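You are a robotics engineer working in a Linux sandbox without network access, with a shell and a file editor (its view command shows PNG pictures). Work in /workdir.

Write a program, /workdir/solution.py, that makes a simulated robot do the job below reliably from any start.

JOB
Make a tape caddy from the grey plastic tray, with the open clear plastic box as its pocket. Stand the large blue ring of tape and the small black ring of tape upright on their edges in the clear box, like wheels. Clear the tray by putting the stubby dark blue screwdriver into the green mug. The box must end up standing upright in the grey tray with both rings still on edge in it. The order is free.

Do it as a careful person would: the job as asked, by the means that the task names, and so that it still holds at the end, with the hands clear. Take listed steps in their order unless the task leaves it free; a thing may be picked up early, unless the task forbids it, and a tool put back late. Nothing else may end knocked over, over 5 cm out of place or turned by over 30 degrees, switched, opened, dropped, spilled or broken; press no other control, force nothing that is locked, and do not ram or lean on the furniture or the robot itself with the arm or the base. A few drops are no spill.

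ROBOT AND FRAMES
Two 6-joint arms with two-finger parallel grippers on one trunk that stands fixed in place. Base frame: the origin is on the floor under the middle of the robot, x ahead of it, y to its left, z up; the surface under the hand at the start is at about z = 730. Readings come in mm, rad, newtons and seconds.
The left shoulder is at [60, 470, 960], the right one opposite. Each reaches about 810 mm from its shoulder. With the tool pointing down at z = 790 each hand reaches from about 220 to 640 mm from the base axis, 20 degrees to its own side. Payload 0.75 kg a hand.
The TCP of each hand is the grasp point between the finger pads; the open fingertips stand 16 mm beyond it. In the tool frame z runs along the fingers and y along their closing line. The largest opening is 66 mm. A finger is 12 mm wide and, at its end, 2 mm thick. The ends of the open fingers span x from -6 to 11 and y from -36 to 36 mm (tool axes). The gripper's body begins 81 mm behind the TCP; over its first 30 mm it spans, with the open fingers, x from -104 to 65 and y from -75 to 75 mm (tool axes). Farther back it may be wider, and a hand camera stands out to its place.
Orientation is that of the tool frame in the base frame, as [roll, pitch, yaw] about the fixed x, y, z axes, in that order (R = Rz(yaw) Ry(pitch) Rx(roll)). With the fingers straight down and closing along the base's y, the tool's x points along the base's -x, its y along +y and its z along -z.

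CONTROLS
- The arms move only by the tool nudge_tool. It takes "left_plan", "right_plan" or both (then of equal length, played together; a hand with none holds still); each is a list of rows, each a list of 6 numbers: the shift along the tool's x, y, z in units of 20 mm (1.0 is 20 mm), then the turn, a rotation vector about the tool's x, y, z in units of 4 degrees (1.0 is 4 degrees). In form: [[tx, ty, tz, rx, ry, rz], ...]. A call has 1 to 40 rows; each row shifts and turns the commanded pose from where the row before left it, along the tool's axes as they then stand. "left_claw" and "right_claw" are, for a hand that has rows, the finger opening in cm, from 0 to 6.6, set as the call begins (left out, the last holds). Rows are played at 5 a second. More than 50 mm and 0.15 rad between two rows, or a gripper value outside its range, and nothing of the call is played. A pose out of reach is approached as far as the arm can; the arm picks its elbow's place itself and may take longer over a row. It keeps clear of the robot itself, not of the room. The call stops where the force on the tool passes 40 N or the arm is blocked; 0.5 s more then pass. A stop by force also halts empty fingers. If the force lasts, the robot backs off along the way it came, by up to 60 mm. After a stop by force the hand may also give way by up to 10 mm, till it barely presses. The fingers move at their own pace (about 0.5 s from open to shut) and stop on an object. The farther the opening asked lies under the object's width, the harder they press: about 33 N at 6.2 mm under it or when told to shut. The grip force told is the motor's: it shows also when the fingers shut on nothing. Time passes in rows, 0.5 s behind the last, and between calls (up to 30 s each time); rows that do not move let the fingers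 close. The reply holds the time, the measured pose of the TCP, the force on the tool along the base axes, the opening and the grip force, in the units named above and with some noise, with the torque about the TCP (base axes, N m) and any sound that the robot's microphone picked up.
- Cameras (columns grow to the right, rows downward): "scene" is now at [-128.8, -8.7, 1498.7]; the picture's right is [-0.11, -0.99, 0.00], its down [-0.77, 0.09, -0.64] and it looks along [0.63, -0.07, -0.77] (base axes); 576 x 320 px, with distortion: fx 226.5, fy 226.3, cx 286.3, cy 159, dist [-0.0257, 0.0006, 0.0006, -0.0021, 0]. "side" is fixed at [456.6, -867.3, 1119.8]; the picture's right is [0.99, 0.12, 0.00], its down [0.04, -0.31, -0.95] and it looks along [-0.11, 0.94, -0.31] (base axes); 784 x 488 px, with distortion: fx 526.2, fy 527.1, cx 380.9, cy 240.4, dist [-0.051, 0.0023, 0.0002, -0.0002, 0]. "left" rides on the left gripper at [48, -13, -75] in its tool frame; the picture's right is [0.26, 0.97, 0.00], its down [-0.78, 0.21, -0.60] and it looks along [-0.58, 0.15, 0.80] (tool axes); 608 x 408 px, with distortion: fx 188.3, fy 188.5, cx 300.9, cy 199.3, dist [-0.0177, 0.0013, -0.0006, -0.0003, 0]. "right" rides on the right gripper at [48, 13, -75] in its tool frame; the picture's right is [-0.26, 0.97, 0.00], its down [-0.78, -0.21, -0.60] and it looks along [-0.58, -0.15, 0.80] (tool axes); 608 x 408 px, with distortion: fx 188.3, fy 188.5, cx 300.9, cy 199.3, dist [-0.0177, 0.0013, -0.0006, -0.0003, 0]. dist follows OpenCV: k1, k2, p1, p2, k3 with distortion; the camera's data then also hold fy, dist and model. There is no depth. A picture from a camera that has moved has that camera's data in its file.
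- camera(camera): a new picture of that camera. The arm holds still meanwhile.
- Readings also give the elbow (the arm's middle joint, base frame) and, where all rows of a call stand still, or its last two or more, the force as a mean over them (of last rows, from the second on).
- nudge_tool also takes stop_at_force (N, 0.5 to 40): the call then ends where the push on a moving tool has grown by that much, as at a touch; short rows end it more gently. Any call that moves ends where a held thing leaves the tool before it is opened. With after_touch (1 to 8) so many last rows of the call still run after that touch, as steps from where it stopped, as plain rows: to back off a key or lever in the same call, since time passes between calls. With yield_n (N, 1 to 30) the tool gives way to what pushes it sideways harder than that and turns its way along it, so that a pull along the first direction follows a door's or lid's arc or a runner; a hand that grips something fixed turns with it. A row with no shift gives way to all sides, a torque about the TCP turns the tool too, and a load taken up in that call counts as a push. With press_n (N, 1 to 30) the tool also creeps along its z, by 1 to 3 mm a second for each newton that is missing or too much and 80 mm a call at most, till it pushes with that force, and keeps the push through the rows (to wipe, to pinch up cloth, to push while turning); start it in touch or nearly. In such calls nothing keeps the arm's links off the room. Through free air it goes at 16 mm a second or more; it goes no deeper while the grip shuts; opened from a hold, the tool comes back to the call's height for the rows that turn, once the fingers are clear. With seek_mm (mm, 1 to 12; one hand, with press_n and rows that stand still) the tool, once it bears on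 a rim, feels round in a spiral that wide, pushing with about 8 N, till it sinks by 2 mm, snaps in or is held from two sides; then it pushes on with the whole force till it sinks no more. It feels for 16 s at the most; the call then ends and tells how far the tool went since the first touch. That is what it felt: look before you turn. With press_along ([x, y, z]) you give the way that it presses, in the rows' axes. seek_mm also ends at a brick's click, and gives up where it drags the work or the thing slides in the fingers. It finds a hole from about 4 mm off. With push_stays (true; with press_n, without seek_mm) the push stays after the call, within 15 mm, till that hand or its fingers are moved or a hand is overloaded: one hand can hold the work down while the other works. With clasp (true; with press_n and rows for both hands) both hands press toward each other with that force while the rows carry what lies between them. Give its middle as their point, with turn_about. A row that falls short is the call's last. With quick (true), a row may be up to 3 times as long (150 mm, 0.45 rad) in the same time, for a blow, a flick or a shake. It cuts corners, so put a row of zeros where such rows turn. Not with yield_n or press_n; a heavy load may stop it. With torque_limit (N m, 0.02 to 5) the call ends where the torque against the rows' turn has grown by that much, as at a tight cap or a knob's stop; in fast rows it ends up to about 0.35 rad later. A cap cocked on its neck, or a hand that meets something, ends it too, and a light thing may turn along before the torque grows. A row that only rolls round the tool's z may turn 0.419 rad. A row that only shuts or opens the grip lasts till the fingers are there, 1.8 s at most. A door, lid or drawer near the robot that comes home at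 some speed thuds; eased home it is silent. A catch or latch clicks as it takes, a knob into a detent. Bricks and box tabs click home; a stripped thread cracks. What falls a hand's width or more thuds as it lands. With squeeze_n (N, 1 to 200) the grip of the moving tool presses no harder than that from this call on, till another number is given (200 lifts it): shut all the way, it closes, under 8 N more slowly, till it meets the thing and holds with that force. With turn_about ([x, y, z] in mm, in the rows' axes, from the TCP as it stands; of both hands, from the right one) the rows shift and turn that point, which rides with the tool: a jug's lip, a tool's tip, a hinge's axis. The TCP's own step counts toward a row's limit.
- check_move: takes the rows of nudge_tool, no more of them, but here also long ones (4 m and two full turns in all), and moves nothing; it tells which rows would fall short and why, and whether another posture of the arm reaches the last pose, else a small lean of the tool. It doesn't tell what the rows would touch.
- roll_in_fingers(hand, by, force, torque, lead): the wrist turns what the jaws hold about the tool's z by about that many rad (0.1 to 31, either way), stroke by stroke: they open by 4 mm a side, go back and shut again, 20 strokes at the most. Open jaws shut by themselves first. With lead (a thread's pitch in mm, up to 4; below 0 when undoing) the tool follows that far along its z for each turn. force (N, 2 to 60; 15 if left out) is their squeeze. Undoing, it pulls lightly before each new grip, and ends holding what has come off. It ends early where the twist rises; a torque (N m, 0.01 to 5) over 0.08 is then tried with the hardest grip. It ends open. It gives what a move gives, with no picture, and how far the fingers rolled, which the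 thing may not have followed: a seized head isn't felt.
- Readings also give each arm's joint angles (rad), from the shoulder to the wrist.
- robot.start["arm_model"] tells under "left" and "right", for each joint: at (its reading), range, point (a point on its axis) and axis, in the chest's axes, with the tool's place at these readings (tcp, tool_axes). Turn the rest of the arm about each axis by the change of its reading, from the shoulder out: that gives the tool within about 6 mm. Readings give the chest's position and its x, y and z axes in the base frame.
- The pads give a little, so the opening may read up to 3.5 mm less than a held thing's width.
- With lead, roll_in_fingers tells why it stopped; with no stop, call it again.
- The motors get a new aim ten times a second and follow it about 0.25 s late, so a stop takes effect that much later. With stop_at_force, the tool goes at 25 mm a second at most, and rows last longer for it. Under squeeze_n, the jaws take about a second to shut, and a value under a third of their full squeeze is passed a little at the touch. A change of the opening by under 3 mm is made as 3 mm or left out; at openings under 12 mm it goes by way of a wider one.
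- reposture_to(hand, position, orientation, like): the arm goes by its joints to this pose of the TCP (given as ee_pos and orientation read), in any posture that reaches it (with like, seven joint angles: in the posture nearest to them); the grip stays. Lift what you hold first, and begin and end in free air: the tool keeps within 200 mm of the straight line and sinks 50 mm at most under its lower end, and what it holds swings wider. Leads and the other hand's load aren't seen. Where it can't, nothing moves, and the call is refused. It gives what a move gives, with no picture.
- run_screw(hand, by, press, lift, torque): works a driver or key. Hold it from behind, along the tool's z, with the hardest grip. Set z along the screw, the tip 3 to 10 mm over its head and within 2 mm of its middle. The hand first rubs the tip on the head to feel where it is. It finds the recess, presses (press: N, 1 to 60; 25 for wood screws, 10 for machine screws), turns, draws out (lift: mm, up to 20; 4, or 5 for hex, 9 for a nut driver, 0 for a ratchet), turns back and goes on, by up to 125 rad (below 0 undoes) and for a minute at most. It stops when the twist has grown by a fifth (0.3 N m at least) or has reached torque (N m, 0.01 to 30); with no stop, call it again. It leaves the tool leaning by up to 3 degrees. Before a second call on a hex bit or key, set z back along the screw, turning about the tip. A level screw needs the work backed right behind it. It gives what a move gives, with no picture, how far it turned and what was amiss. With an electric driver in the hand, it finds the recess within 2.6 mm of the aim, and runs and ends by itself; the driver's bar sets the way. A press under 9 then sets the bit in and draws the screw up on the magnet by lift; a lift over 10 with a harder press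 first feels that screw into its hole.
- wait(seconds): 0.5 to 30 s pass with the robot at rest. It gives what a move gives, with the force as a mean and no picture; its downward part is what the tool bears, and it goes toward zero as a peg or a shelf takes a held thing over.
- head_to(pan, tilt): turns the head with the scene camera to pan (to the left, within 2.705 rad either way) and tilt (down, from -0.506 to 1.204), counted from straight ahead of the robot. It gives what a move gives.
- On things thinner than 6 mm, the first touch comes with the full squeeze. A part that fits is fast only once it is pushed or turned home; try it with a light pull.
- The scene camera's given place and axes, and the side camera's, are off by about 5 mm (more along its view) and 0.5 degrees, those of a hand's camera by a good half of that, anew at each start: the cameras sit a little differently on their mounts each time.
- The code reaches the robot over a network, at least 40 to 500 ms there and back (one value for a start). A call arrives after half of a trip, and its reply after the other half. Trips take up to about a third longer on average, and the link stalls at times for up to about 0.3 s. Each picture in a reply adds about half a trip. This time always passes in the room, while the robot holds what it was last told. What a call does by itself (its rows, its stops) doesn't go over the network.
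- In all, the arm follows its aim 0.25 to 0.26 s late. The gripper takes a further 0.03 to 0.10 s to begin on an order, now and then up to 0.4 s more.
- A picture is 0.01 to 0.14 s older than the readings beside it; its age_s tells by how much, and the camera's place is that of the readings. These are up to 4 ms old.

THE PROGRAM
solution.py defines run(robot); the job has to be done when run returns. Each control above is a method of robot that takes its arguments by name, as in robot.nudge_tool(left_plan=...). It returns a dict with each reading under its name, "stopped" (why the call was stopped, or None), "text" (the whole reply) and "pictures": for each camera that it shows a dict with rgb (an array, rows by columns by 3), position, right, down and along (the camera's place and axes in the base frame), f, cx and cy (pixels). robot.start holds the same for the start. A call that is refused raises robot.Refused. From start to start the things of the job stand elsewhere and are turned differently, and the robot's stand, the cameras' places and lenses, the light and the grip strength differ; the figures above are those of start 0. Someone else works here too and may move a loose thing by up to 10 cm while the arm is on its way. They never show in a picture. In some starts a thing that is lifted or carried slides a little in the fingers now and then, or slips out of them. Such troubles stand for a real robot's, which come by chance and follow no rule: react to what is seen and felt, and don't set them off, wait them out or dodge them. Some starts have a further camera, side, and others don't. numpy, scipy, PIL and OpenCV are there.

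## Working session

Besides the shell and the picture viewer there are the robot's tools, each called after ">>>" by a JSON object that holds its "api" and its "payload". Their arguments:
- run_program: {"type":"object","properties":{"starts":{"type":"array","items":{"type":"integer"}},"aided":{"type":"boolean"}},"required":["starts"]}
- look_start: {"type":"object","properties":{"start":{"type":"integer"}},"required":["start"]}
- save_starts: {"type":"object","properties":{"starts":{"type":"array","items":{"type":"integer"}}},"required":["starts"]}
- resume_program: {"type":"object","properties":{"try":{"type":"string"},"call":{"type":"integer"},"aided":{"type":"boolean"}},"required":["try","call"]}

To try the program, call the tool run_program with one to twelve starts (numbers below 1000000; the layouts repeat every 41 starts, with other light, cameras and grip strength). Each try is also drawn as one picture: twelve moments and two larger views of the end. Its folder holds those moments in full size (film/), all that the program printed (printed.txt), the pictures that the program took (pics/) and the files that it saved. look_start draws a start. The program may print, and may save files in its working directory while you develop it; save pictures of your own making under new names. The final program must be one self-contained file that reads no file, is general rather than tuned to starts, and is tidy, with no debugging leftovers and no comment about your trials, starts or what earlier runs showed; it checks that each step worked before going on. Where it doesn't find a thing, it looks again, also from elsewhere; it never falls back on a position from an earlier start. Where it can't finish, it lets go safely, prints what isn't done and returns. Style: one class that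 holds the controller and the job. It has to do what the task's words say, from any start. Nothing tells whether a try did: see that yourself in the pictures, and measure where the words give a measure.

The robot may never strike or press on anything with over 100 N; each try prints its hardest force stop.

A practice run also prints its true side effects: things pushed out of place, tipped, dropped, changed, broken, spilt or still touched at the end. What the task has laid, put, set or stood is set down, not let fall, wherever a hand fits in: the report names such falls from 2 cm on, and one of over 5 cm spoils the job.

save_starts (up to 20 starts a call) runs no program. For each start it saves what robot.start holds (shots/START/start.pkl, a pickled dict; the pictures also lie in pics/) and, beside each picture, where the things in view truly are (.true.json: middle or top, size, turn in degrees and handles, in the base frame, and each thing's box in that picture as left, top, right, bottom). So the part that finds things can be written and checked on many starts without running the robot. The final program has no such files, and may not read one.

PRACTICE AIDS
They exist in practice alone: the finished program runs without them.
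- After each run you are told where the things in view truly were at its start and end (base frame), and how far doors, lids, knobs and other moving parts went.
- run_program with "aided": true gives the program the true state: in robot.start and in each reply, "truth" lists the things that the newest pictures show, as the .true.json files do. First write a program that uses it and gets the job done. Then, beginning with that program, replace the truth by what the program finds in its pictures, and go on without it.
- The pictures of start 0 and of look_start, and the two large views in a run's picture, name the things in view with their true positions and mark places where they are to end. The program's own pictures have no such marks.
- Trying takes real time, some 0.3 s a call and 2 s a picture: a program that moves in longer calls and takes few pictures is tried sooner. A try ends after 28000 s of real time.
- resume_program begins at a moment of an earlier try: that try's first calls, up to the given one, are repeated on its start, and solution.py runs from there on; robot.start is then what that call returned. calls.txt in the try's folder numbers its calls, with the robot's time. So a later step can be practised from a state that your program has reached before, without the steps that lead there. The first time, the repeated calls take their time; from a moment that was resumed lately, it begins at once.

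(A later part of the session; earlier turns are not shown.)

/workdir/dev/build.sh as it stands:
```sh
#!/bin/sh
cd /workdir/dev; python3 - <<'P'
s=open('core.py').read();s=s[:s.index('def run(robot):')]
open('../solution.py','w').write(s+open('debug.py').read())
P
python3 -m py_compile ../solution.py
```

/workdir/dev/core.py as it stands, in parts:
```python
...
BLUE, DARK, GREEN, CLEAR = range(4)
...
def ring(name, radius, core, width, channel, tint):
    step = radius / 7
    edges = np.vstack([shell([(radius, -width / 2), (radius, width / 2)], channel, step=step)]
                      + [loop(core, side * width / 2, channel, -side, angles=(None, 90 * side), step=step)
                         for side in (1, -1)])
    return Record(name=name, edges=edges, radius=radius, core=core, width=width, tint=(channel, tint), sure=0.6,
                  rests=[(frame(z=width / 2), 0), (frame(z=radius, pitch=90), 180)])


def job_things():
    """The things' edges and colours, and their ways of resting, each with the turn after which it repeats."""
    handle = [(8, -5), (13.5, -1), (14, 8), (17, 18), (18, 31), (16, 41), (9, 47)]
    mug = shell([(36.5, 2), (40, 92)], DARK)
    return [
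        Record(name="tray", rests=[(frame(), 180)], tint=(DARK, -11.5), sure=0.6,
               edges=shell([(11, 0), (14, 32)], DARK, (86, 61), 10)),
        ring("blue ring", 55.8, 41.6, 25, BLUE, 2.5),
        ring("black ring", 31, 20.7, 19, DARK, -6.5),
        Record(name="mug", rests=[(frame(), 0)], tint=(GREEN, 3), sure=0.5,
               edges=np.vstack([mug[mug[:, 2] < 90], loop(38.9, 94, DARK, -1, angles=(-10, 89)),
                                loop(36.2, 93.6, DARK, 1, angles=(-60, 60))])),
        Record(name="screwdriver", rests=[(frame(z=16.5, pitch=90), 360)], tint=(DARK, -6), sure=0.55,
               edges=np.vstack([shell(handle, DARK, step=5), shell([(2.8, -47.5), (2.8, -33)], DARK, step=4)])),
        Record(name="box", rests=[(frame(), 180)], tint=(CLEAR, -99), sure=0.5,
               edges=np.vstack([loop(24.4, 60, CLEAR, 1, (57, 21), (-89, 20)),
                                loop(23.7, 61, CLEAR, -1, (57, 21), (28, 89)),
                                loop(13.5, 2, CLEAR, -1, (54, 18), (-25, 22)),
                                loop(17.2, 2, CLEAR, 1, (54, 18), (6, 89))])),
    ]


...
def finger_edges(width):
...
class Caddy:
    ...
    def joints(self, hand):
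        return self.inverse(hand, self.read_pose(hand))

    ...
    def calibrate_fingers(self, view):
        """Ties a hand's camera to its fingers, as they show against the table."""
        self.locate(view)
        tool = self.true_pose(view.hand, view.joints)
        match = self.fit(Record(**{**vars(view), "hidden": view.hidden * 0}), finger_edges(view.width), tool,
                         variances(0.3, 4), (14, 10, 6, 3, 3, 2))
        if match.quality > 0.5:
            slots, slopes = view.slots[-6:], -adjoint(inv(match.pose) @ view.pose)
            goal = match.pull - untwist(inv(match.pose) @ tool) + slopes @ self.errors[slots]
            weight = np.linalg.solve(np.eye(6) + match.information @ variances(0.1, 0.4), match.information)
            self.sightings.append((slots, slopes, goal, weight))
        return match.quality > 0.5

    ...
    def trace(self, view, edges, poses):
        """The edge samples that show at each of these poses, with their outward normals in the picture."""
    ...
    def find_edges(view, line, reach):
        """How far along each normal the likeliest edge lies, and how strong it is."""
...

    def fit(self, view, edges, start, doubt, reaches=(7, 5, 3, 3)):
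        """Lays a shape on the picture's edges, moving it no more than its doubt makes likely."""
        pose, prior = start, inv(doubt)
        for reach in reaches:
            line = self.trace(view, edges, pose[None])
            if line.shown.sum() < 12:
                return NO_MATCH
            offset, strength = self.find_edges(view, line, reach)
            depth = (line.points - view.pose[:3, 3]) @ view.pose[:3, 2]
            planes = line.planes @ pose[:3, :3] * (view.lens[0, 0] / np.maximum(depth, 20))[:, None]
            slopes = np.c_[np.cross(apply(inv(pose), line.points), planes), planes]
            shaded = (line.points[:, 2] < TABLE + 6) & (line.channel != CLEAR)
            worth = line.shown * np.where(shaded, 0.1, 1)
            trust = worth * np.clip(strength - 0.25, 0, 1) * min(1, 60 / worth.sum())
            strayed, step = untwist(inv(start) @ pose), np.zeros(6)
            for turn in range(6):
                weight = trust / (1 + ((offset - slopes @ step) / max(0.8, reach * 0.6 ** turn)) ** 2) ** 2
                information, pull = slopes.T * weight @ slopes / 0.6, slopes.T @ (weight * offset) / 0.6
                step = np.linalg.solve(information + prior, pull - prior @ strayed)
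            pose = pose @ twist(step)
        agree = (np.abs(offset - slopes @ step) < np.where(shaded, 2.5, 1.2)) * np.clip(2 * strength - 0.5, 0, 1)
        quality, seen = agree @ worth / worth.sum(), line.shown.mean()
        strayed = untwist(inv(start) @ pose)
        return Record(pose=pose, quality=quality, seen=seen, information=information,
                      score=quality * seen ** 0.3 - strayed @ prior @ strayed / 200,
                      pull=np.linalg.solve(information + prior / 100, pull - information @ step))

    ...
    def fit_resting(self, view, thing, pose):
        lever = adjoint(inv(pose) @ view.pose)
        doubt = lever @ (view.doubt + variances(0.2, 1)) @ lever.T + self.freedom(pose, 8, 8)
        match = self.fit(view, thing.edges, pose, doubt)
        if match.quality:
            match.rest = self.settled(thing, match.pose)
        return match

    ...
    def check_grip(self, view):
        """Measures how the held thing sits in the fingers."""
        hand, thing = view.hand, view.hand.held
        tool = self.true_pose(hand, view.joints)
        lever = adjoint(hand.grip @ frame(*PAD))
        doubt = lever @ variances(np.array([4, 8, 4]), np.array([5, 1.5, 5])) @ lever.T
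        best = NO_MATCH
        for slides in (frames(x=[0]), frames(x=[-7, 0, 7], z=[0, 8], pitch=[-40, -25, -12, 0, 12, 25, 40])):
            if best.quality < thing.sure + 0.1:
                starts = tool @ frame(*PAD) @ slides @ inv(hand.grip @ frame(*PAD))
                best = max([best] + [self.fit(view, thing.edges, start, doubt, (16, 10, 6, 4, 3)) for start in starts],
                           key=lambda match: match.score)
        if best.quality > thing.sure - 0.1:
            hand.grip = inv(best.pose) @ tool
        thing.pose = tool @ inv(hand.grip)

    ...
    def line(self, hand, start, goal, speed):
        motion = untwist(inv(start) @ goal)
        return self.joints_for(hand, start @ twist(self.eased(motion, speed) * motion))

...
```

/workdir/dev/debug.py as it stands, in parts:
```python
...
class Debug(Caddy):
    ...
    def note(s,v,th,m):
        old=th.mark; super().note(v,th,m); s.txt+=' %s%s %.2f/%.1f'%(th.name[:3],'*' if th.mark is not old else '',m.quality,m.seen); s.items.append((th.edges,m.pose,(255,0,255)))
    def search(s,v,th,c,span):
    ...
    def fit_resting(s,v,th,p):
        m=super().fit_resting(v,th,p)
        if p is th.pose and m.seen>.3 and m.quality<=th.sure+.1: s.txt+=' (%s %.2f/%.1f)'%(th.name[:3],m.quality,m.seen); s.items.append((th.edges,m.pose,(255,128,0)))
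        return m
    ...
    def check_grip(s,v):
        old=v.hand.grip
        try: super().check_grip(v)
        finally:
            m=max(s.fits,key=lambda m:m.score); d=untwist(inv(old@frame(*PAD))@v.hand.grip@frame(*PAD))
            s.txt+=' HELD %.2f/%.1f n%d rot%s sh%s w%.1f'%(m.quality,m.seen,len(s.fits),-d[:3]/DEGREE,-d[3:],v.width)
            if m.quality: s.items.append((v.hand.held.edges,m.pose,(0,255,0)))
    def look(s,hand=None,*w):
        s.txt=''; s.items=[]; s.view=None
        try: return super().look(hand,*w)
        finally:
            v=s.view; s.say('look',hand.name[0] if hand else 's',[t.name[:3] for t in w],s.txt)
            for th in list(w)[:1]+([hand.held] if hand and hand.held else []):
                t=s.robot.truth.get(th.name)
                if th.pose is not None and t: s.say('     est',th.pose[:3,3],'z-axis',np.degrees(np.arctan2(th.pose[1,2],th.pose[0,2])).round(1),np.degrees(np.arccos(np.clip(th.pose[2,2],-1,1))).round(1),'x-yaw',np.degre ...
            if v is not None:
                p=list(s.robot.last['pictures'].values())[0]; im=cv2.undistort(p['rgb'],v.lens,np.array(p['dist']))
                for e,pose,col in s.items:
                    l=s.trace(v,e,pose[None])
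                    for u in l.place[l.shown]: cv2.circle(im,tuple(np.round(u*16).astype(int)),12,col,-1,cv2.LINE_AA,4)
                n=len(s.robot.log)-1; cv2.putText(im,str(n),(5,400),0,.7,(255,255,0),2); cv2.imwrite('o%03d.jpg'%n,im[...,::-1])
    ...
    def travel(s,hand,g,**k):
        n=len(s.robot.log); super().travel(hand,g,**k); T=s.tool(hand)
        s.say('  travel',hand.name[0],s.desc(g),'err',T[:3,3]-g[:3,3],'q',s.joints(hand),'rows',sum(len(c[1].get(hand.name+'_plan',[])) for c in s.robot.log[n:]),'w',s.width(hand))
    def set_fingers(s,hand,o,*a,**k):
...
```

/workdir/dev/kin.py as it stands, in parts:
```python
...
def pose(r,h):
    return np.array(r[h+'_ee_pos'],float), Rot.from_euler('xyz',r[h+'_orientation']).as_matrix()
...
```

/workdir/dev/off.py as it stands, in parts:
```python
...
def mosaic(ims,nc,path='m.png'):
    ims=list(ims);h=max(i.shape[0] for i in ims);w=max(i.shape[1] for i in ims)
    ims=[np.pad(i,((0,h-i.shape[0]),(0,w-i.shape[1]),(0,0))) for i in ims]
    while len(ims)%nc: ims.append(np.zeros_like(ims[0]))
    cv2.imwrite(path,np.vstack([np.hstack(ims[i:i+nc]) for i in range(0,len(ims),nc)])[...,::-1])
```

```bash
cd /workdir/runs/006_start0; head -50 log.txt | cut -c1-220; tail -3 log.txt; cat > ../../dev/mo.py <<'E'
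import sys,glob,cv2,numpy as np
sys.path.insert(0,'/workdir/dev')
from off import mosaic
d=glob.glob('/workdir/runs/'+sys.argv[1]+'*')[0];ims=[]
for a in sys.argv[2:]:
    if '-' in a:
        lo,hi=map(int,a.split('-'));fs=[f for f in sorted(glob.glob(d+'/o*.jpg')) if lo<=int(f[-7:-4])<=hi]
    else: fs=[d+'/map.png' if a=='map' else d+'/o%03d.jpg'%int(a)]
    for f in fs:
        im=cv2.imread(f)[...,::-1]
        ims.append(cv2.resize(im,(608,338)) if a=='map' else im)
mosaic(ims,3 if len(ims)>4 else 2,'/workdir/dev/m.png')
E
python3 ../../dev/mo.py 006 map 1-22
```

```text
  1   travel r [ 280. -500. 1080.] az0 tilt0 xz-0.0 err [ 1.3  0.4 -2.3] q [-0.1 -0.2  1.7  0.   1.6 -0.1] rows 14 w 66.1
  2   travel l [ 280.  440. 1080.] az0 tilt0 xz-0.0 err [ 0.2  1.3 -0.8] q [-0.1 -0.3  1.8 -0.   1.6 -0.1] rows 20 w 66.1
  4 look s ['tra', 'blu', 'bla', 'mug', 'scr', 'box']  [tra?300 1.00/1.0] tra* 1.00/1.0 [blu?300 1.00/1.0] blu* 1.00/1.0 [bla?300 0.75/1.0] bla* 0.75/1.0 [mug?300 0.66/1.0] mug* 0.66/1.0 [scr?300 0.91/1.0] scr* 0.91/1.0 
  4      est [ 608.9 -205.8  730. ] z-axis 77.0 0.0 x-yaw -0.3 | true [610.0, -200.0, 734.0] -90.0 None None
  5   travel l [456.9 200.7 894.5] az60 tilt30 xz0.5 err [ 1.6 -1.4  5.5] q [-0.8  0.8  1.1  0.5  1.4  1.2] rows 31 w 66.1
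  6 look l ['mug']  blu 0.98/0.8 mug 0.84/1.0
  6      est [503.6 286.5 730. ] z-axis 154.5 0.0 x-yaw 0.8 | true [494.0, 270.0, 777.0] -113.0 0 [730.0, 825.0]
  7   travel l [353.1  20.6 907. ] az-80 tilt30 xz-0.5 err [-0.5  1.7  1.5] q [-0.9  0.6  1.4 -0.4  0.7  0.8] rows 17 w 66.1
  8 look l ['blu']  tra 0.99/0.4 blu 1.00/1.0 (bla 0.27/1.0) box 0.69/0.4
  8      est [370.7 -74.7 742.5] z-axis 62.9 0.1 x-yaw 2.4 | true [373.0, -71.0, 742.0] -7.0 0 [730.0, 755.0]
  9   travel l [411.7 253.2 894.6] az20 tilt30 xz0.5 err [-0.4 -3.1  0.5] q [-0.8  0.4  1.8  0.7  0.8  1.6] rows 23 w 66.1
 10 look l ['mug']  mug 0.73/1.0 scr 0.78/0.8
 10      est [501.2 282.5 730. ] z-axis 139.7 0.1 x-yaw -1.2 | true [494.0, 270.0, 777.0] -113.0 0 [730.0, 825.0]
 11   travel l [418.    6.1 907. ] az-120 tilt30 xz-0.5 err [-1.1 -1.  -1.5] q [-0.7  1.   0.7 -0.5  1.3  1.5] rows 17 w 66.1
 12 look l ['blu']  tra 0.97/0.6 blu 1.00/1.0 scr 0.65/1.0 (box 0.47/1.0)
 12      est [369.  -76.2 742.5] z-axis 99.0 0.1 x-yaw 1.3 | true [373.0, -71.0, 742.0] -7.0 0 [730.0, 755.0]
 13   travel l [ 280.  440. 1080.] az0 tilt0 xz-0.0 err [-0.   2.1 -4.2] q [-0.1 -0.3  1.8 -0.   1.6 -0.1] rows 28 w 66.1
 14   travel r [ 342.7 -256.1  913.5] az180 tilt15 xz0.3 err [1.  1.3 1.7] q [0.6 0.4 1.6 0.1 1.3 0.5] rows 15 w 66.1
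 15 look r ['box']  tra 0.74/0.8 blu 1.00/0.5 (bla 0.44/1.0) [bla?45 0.98/1.0] bla* 0.98/1.0 (scr 0.61/1.0) (box 0.59/1.0) [box?45 0.50/1.0] [box?130 0.42/1.0] [box?300 0.56/1.0]
 15      est [ 296.9 -252.3  730. ] z-axis -50.7 0.0 x-yaw 57.3 | true [298.0, -250.0, 760.0] 57.0 0 [730.0, 791.0]
 16   travel r [ 515.3 -201.8  894.5] az0 tilt30 xz-0.5 err [ 0.9  0.8 -1.5] q [ 0.7  0.6  1.4 -0.5  0.7  0.9] rows 12 w 66.1
 17 look r ['tra']  tra 0.97/0.7 bla 0.98/0.9 (scr 0.59/1.0)
 17      est [ 610.4 -200.9  729.8] z-axis 179.9 0.2 x-yaw 0.4 | true [610.0, -200.0, 734.0] -90.0 None None
 18   travel r [ 549.1 -427.   904.2] az120 tilt30 xz0.5 err [-1.5  5.1 -3.9] q [-0.   1.   0.8  0.4  1.7  0.9] rows 21 w 66.1
 19 look r ['bla']  (tra 0.69/0.5) bla 1.00/1.0 (scr 0.45/0.4) (box 0.54/0.4)
 19      est [ 500.6 -343.7  739.6] z-axis -152.6 0.0 x-yaw -2.8 | true [502.0, -343.0, 739.0] -41.0 0 [730.0, 749.0]
 20   travel r [352.2 -36.8 887.4] az-60 tilt15 xz-0.3 err [1.1 0.7 2.5] q [ 1.1  1.   0.7 -0.3  1.5  2.1] rows 20 w 66.1
 21 look r ['blu']  tra 1.00/0.4 blu 1.00/1.0 (bla 0.58/1.0)
 21      est [371.  -70.7 742.5] z-axis 124.7 0.1 x-yaw 1.4 | true [373.0, -71.0, 742.0] -7.0 0 [730.0, 755.0]
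 22   travel r [ 572.  -265.8  859.6] az60 tilt30 xz0.5 err [1.5 2.  1.8] q [0.3 0.8 1.3 0.5 0.8 2. ] rows 18 w 66.1
 23 look r ['tra']  tra 0.97/0.7 blu 0.80/0.9 bla 0.99/1.0 scr 0.66/1.0
 23      est [ 609.1 -199.8  729.8] z-axis 160.1 0.3 x-yaw 0.5 | true [610.0, -200.0, 734.0] -90.0 None None
 24   travel r [ 271.3 -294.2  913.5] az60 tilt15 xz0.3 err [-1.7 -0.2 -1.3] q [ 0.7 -0.1  2.2  0.1  0.8  2.6] rows 15 w 66.1
 25 look r ['box']  bla 1.00/0.6 box 0.64/0.9
 25      est [ 295.4 -251.   730. ] z-axis -117.8 0.0 x-yaw 57.2 | true [298.0, -250.0, 760.0] 57.0 0 [730.0, 791.0]
 27   travel r [332.6 -39.1 926.2] az-40 tilt15 xz0.3 err [ 0.3 -2.4  1.1] q [ 1.1  0.9  0.9 -0.3  1.5 -1.3] rows 60 w 66.1
 28 look r ['blu']  blu 1.00/1.0 box 0.64/0.5
 28      est [370.1 -70.6 742.6] z-axis 147.8 0.1 x-yaw 1.6 | true [373.0, -71.0, 742.0] -7.0 0 [730.0, 755.0]
 28 PLAN screwdriver right cost 1.96 [ 632.8 -199.4  757.5] az-1 tilt28 xz-0.5 cpu 21
 29   travel r [ 588.2 -198.3  841.4] az-1 tilt28 xz-0.5 err [1.6 2.9 1. ] q [ 0.6  0.9  1.1 -0.5  0.8  0.8] rows 32 w 66.1
 30 look r ['scr']  tra 0.99/0.5 (scr 0.60/1.0) [scr?45 0.59/1.0] [scr?130 0.59/1.0] [scr?300 0.58/1.0]
 30      est [ 607.9 -198.8  750.1] z-axis -1.4 89.8 x-yaw -6.3 | true [610.0, -200.0, 750.0] 180.0 0 [734.0, 767.0]
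 31   travel r [ 594.9 -272.6  880. ] az80 tilt30 xz-0.5 err [-0.4  0.6  1.5] q [ 0.2  0.9  1.   0.5  1.1 -1.4] rows 20 w 66.1
 32 look r ['scr']  tra 0.88/0.7 blu 1.00/0.7 mug 0.85/0.4 (scr 0.63/1.0) [scr?45 0.43/1.0] [scr?130 0.45/0.8] [scr?300 0.48/1.0]
 32      est [ 607.9 -198.8  750.1] z-axis -1.4 89.8 x-yaw -6.3 | true [610.0, -200.0, 750.0] 180.0 0 [734.0, 767.0]
 33   travel r [ 532.9 -198.8  880. ] az-0 tilt30 xz0.5 err [1.1 0.8 1.4] q [ 0.7  0.7  1.3 -0.5  0.7 -2.2] rows 26 w 66.1
 34 look r ['scr']  tra 0.93/0.7 blu 0.75/0.8 scr* 0.71/1.0 (box 0.58/0.6)
 34      est [ 609.6 -199.4  750.5] z-axis -0.7 90.0 x-yaw 41.0 | true [610.0, -200.0, 750.0] 180.0 0 [734.0, 767.0]
 34 FAILED the screwdriver was not where it had been
 34 PLAN screwdriver right cost 2.00 [ 629.2 -199.7  754.7] az-1 tilt28 xz0.5 cpu 28
 76 right [-1.1 -0.6  0.3  4.   0.1  0.2] [-0.2 -5.2  0.9] [1.8 1.  2.5] bias [[-0.07, -0.62, 0.25, -0.71, -0.02, 0.44], [0.33, -0.27, 0.87, -0.42, -0.42, 0.1]]
 76 left [ 0.  -0.4  0.2 -0.3  0.1 -2.7] [-0.8  3.2 -0.1] [-2.   0.4  1. ] bias [[-0.51, 0.07, -0.34, 0.55, 0.34, -0.1], [-0.16, 0.27, 0.17, 0.07, -0.02, -0.58]]
 76 cpu 64 clock 282.4
```

View /workdir/dev/m.png

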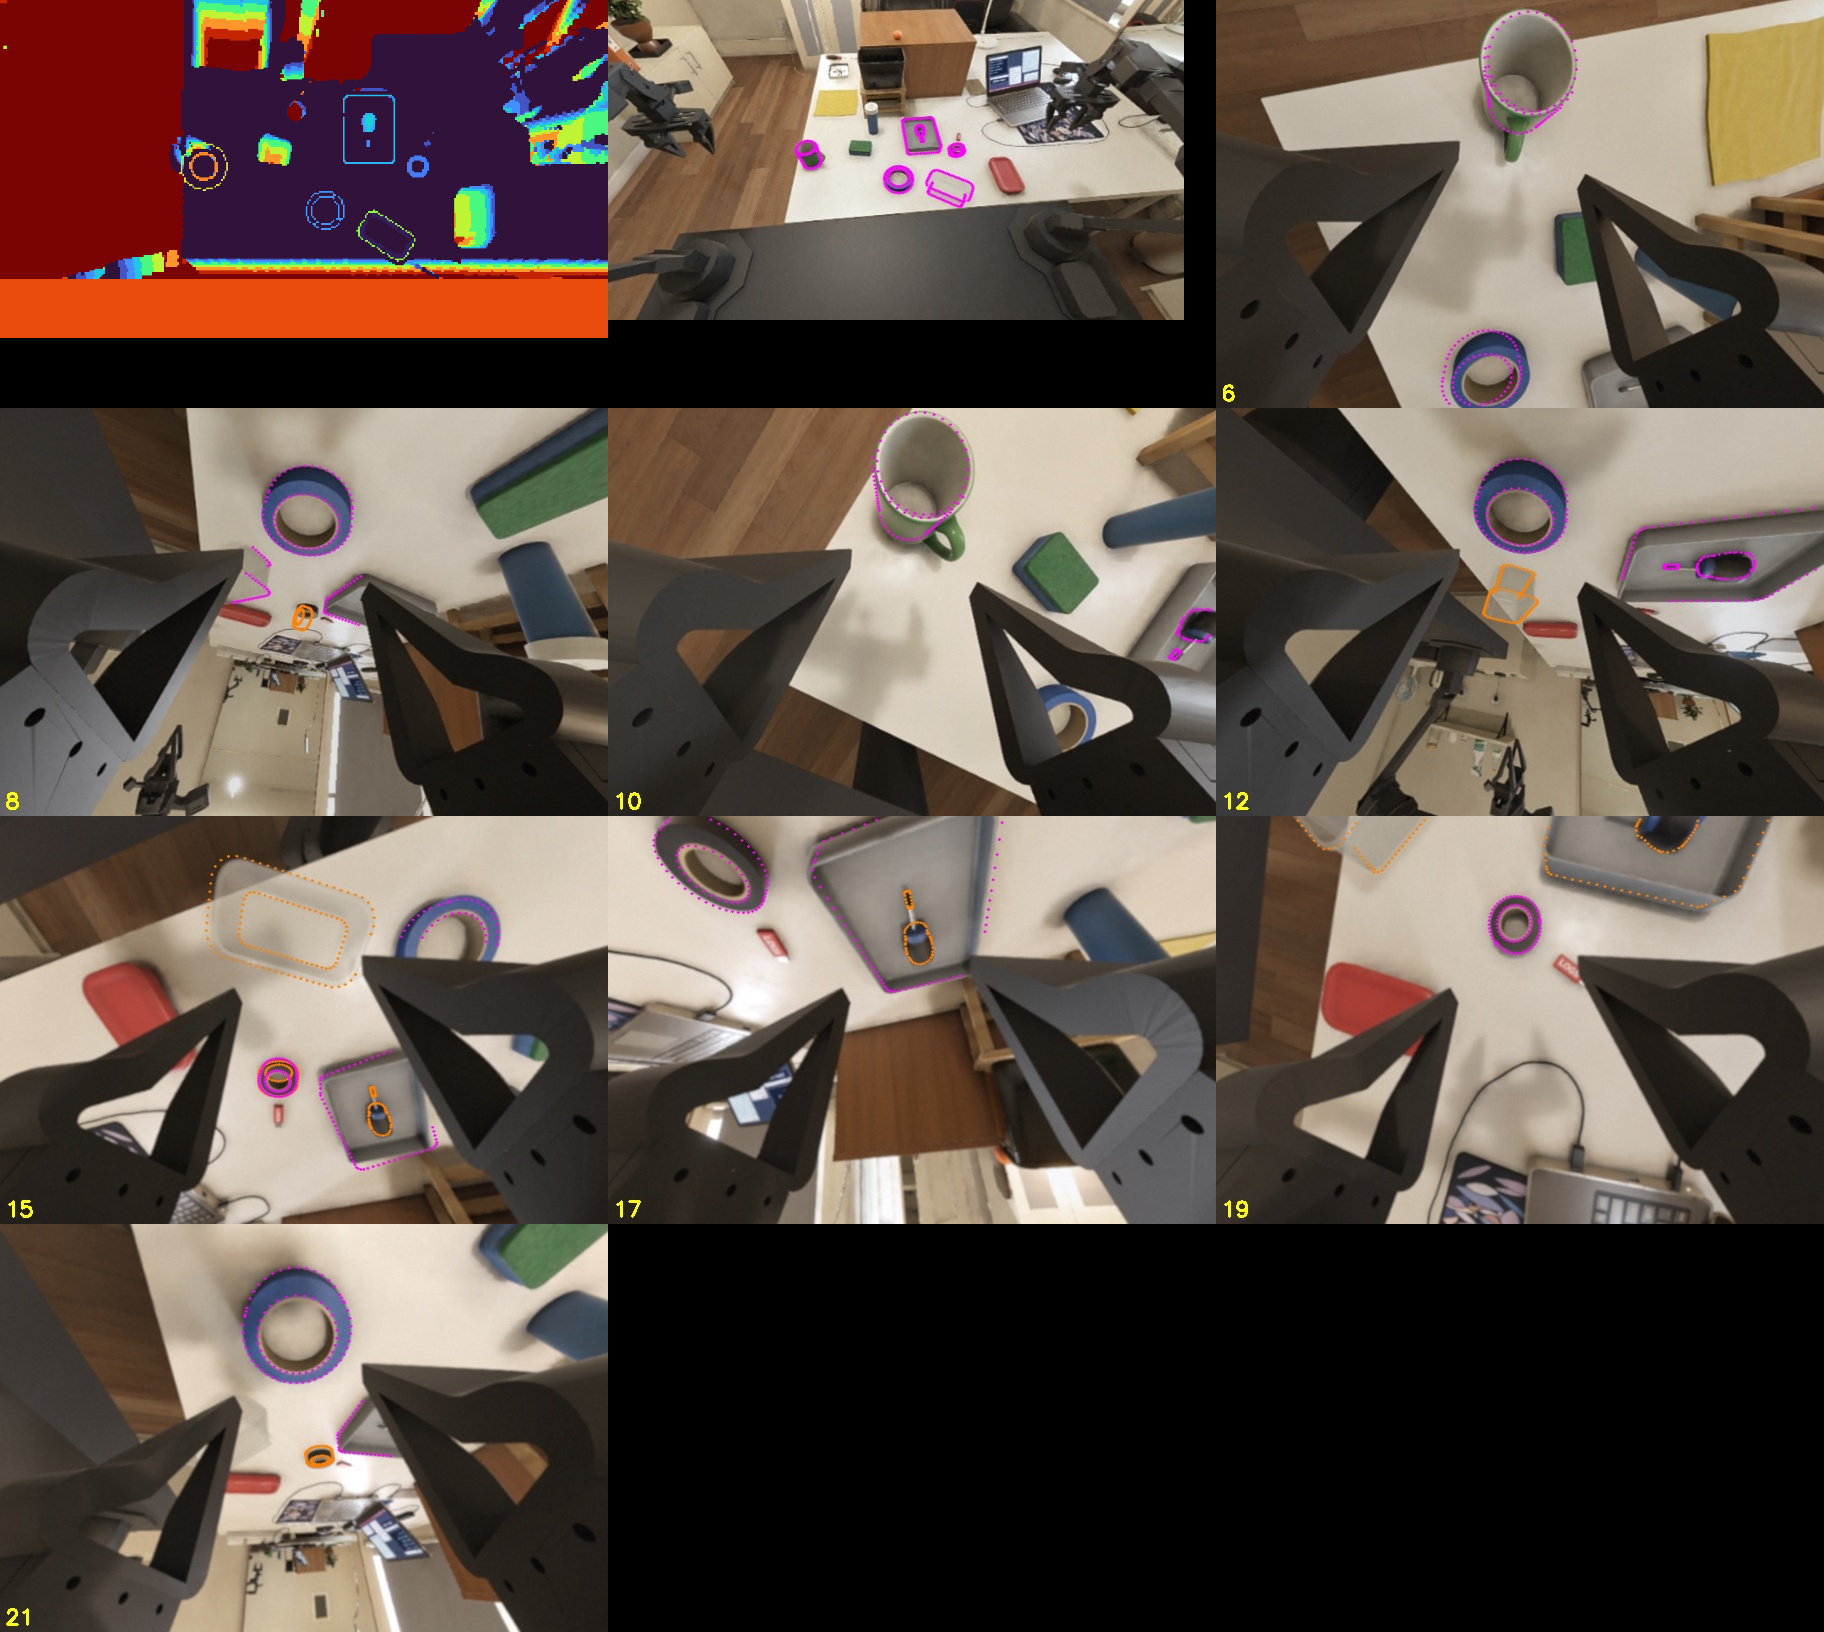

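```bash
cd /workdir/dev; python3 - <<'E'
s=open('core.py').read()
s=s.replace("def fit(self, view, edges, start, doubt, reaches=(7, 5, 3, 3)):","def fit(self, view, edges, rough, start, doubt, reaches=(7, 5, 3, 3)):")
s=s.replace('''            offset, strength = self.find_edges(view, line, reach)
            depth = (line.points - view.pose[:3, 3]) @ view.pose[:3, 2]
            planes = line.planes @ pose[:3, :3] * (view.lens[0, 0] / np.maximum(depth, 20))[:, None]
''','''            depth = (line.points - view.pose[:3, 3]) @ view.pose[:3, 2]
            planes = line.planes @ pose[:3, :3] * (view.lens[0, 0] / np.maximum(depth, 20))[:, None]
            leeway = np.hypot(1, rough * norm(planes, axis=1))
            offset, strength = self.find_edges(view, line, reach + round(np.median(leeway[line.shown]) - 1))
''')
s=s.replace("weight = trust / (1 + ((offset - slopes @ step) / max(0.8, reach * 0.6 ** turn)) ** 2) ** 2","scale = np.maximum(0.8 * leeway, reach * 0.6 ** turn)\n                weight = trust / leeway ** 2 / (1 + ((offset - slopes @ step) / scale) ** 2) ** 2")
s=s.replace("< np.where(shaded, 2.5, 1.2))","< leeway * np.where(shaded, 2.2, 1.1))")
s=s.replace("finger_edges(view.width), tool,","finger_edges(view.width), 0, tool,")
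s=s.replace("self.fit(view, thing.edges, pose, doubt)","self.fit(view, thing.edges, thing.rough, pose, doubt)")
s=s.replace("self.fit(view, thing.edges, start, doubt,","self.fit(view, thing.edges, thing.rough, start, doubt,")
s=s.replace("tint=(channel, tint), sure=0.6,","tint=(channel, tint), sure=0.6, rough=0.5,")
s=s.replace("tint=(DARK, -11.5), sure=0.6,","tint=(DARK, -11.5), sure=0.6, rough=1.0,")
s=s.replace("tint=(GREEN, 3), sure=0.5,","tint=(GREEN, 3), sure=0.5, rough=1.0,")
s=s.replace("tint=(DARK, -6), sure=0.55,","tint=(DARK, -6), sure=0.55, rough=1.5,")
s=s.replace("tint=(CLEAR, -99), sure=0.5,","tint=(CLEAR, -99), sure=0.4, rough=1.0,")
open('core.py','w').write(s)
s=open('debug.py').read()
s=s.replace("s.items.append((th.edges,m.pose,(255,0,255)))","s.items.append((th.edges,inv(v.pose)@m.pose,(255,0,255)))").replace("s.items.append((th.edges,m.pose,(255,128,0)))","s.items.append((th.edges,inv(v.pose)@m.pose,(255,128,0)))").replace("s.items.append((v.hand.held.edges,m.pose,(0,255,0)))","s.items.append((v.hand.held.edges,inv(v.pose)@m.pose,(0,255,0)))").replace("l=s.trace(v,e,pose[None])","l=s.trace(v,e,(v.pose@pose)[None])")
s=s.replace("'q',s.joints(hand),","'q',np.degrees(s.joints(hand)).round().astype(int),")
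open('debug.py','w').write(s)
E
./build.sh
```

```text
(no output)
```

>>> {"api": "run_program", "payload": {"starts": [0], "aided": true}}

```text
start 0: the program ran to its end; ended at 120 s after 37 calls; force stops 0; side effects: none; picture: runs/007_start0/film.png
truly, at the start (base frame, mm): masking tape middle [373.0, -71.0, 742.0], turned -7.0 degrees; spares box top [298.0, -250.0, 734.0], turned 57.0 degrees; insulating tape middle [502.0, -343.0, 739.0], turned -41.0 degrees; stubby screwdriver middle [610.0, -200.0, 750.0], turned 180.0 degrees; mug middle [494.0, 270.0, 777.0], turned -113.0 degrees; spares box middle [298.0, -250.0, 760.0], turned 57.0 degrees; ball tray top [610.0, -200.0, 734.0], turned -90.0 degrees; sponge middle [545.0, 80.0, 746.0]; ball tube cap middle [660.0, 20.0, 868.0], turned 180.0 degrees; ball tube middle [660.0, 20.0, 797.0], turned 180.0 degrees
truly, at the end (base frame, mm): masking tape middle [373.0, -71.0, 742.0], turned -7.0 degrees; spares box top [298.0, -250.0, 734.0], turned 57.0 degrees; insulating tape middle [502.0, -343.0, 739.0], turned -41.0 degrees; stubby screwdriver middle [612.0, -198.0, 750.0], turned 179.0 degrees; mug middle [494.0, 270.0, 777.0], turned -113.0 degrees; spares box middle [298.0, -250.0, 760.0], turned 57.0 degrees; ball tray top [609.0, -200.0, 734.0], turned -90.0 degrees; ball tray middle [609.0, -200.0, 746.0], turned -90.0 degrees; usb stick middle [586.0, -375.0, 734.0], turned -110.0 degrees; ball tube middle [660.0, 20.0, 797.0], turned 180.0 degrees; ball tube cap middle [660.0, 20.0, 868.0], turned 180.0 degrees; wooden riser middle [817.0, -38.0, 809.0], turned 180.0 degrees; plastic tub middle [817.0, -38.0, 956.0], turned 180.0 degrees; sponge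 middle [545.0, 80.0, 746.0]; table tennis ball middle [942.0, -120.0, 1046.0], turned 44.0 degrees; gamepad plug middle [673.0, -611.0, 742.0], turned 13.0 degrees
truly, parts that move: space bar slides from 0 (shut) to 1 (open) mm: -0 at the start, -0 to -0 on the way, -0 at the end
the right arm stopped: stopped in row 6 (right hand): the held thing left the tool; the commanded pose is now the measured one
```

```bash
cd /workdir/runs/007_start0; awk '$1>=28' log.txt | cut -c1-200 | head -120
```

```text
 28 look r ['blu']  blu 1.00/1.0
 28      est [369.2 -70.6 742.7] z-axis 179.6 0.1 x-yaw -6.9 | true [373.0, -71.0, 742.0] -7.0 0 [730.0, 755.0]
 28 PLAN screwdriver right cost 1.76 [ 632.3 -199.9  757.5] az-1 tilt28 xz-0.5 cpu 19
 29   travel r [ 587.7 -199.3  841.4] az-1 tilt28 xz-0.5 err [1.7 0.6 1.6] q [ 33  54  61 -26  43  47] rows 29 w 66.1
 30 look r ['scr']  tra 0.97/0.5 scr* 0.75/1.0
 30      est [ 606.6 -199.8  750.5] z-axis -1.5 90.0 x-yaw -41.1 | true [610.0, -200.0, 750.0] 180.0 0 [734.0, 767.0]
 31   glide r [ 612.7 -200.   792.8] az-1 tilt28 xz-0.5 err [-0.5  1.7  0.6] [-0.2  0.2  0.2] n1 F [-17.5 -11.2   3.9] w 66.1
 32 look r ['scr']  tra 0.98/0.4 scr* 0.68/0.9
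 32      est [ 606.4 -199.8  750.5] z-axis -1.9 90.0 x-yaw 49.9 | true [610.0, -200.0, 750.0] 180.0 0 [734.0, 767.0]
 34   glide r [ 620.9 -200.2  776.9] az-2 tilt28 xz-0.5 err [ 0.3 -0.7  0.8] [0.1 0.  0.3] n2 F [ 3.5  0.8 -1.7] w 58.1
 35   glide r [ 631.3 -200.6  757.5] az-2 tilt28 xz-0.5 err [-2.8  1.  -1.7] [-0.   0.5 -0.3] n1 F [-19.9 -10.9   5.4] w 58.1
 36   fingers 0 33.9 [ 628.9 -199.5  755.7]
 37 FAILED the right arm stopped: stopped in row 6 (right hand): the held thing left the tool; the commanded pose is now the measured one
 37 right [-1.  -0.4  0.1  4.1  0.2  0. ] [-0.9 -5.8  1.2] [0.9 0.6 2.9] bias [[0.01, -0.59, 0.48, -0.27, -0.48, 0.47], [0.06, -0.3, 0.96, -0.92, -0.19, 0.15]]
 37 left [-0.2 -0.3  0.2 -0.3  0.  -2.7] [-0.6  3.8  0.1] [-2.   0.4  1. ] bias [[-0.6, -0.04, -0.23, 0.88, 0.09, -0.4], [-0.16, 0.06, 0.42, 0.06, 0.19, -0.53]]
 37 cpu 19 clock 120.0
```

```bash
cd /workdir/runs/007_start0; tail -8 calls.txt | cut -c1-400; ls -la --time-style=full-iso | awk '{print $7,$9}' | sort | sed -n '2,4p;14,24p'; python3 - <<'E'
import pickle
L=pickle.load(open('log.pkl','rb'))
for n,k,r in L[-2:]: print(n,[[round(x,2) for x in row] for row in k['right_plan']],r['text'][:900])
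E
```

```text
30 107.7 s camera
31 110.1 s nudge_tool
32 110.5 s camera
33 112.4 s nudge_tool
34 113.7 s nudge_tool
35 115.8 s nudge_tool
36 117.6 s nudge_tool
37 120.0 s nudge_tool
00:00:00.000000000 calls.txt
00:00:00.000000000 film.png
11:31:57.061486533 ..
11:33:44.484527786 o021.jpg
11:33:51.965561067 o023.jpg
11:33:58.751583690 o025.jpg
11:34:15.443361589 o028.jpg
11:34:15.889492389 map.png
11:34:26.561492839 o030.jpg
11:34:30.455941247 pics
11:34:30.571877900 o032.jpg
11:34:43.237493543 printed.txt
11:34:43.241493543 log.txt
11:34:43.249493543 log.pkl
nudge_tool [[0.0, -0.0, -0.0, -0.0, 0.0, 0.0], [0.0, -0.0, -0.0, -0.0, 0.0, 0.0], [0.0, -0.0, -0.0, -0.0, 0.0, 0.0], [0.0, -0.0, -0.0, -0.0, 0.0, 0.0]] clock: 117.6
left_ee_pos: [280.1, 446.5, 1075.6]
left_orientation: [-3.14, -0.005, 3.107]
left_force: [1.5, 0.3, 0.2]
left_mean force: [1.87, -0.23, 0.1]
left_ft_torque: [-0.01, -0.04, -0.05]
left_width: 66.1
left_finger_force: 0.2
left_joint angles: [0.103, -0.45, 0.0, 1.957, 0.003, 1.641, 0.068]
left_elbow: [-16.0, 478.0, 1256.1]
right_ee_pos: [630.6, -189.5, 754.8]
right_orientation: [-3.082, 0.51, -3.091]
right_force: [-16.1, -10.3, 4.6]
right_mean force: [-18.35, -10.3, 6.03]
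right_ft_torque: [-0.19, 0.15, -0.08]
right_width: 33.9
right_finger_force: 32.9
right_joint angles: [0.546, 1.018, 0.0, 1.03, -0.447, 0.714, 0.794]
right_elbow: [305.0, -321.1, 1067.0]
right joints allow a turn about the tool's z of: [2.269, -3.84]
chest position: [-0.3, -0.0, 960.1]
chest axes: [[1.0, 0.0, 0.0], [0.0, 1.0, 0.0], [0.0, 0.0, 1.0]]
head pan, tilt: [-0.099, 0.901]
nudge_tool [[-0.81, 0.07, -1.09, -0.22, -0.29, 0.17], [-0.2, -0.03, -0.36, 0.01, -0.0, 0.01], [-0.28, -0.04, -0.49, 0.02, -0.0, 0.01], [-0.28, -0.04, -0.49, 0.02, -0.0, 0.01], [-0.34, 0.01, -0.42, -0.03, -0.09, 0.04], [-0.08, -0.01, -0.13, 0.0, -0.0, 0.0], [-0.0, 0.0, 0.0, 0.0, -0.0, -0.0]] clock: 120.0
left_ee_pos: [280.1, 446.5, 1075.6]
left_orientation: [-3.14, -0.005, 3.107]
left_force: [2.8, 0.5, 3.2]
left_ft_torque: [0.0, 0.22, 0.0]
left_width: 66.1
left_finger_force: 0.1
left_joint angles: [0.103, -0.45, 0.0, 1.957, 0.003, 1.641, 0.068]
left_elbow: [-16.0, 478.0, 1256.1]
right_ee_pos: [631.9, -189.3, 800.1]
right_orientation: [-3.091, 0.51, -3.094]
right_force: [3.0, 1.6, 1.3]
right_ft_torque: [-0.15, 0.26, -0.14]
right_width: 0.0
right_finger_force: 25.1
right_joint angles: [0.543, 0.937, 0.0, 1.03, -0.403, 0.784, 0.74]
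right_elbow: [296.9, -327.0, 1090.1]
right joints allow a turn about the tool's z of: [2.269, -3.665]
chest position: [-0.3, -0.0, 960.1]
chest axes: [[1.0, 0.0, 0.0], [0.0, 1.0, 0.0], [0.0, 0.0, 1.0]]
head pan, tilt: [-0.099, 0.901]
stopped in row 6 (right hand): the held thing left the tool; the commanded pose is now the measured one
```

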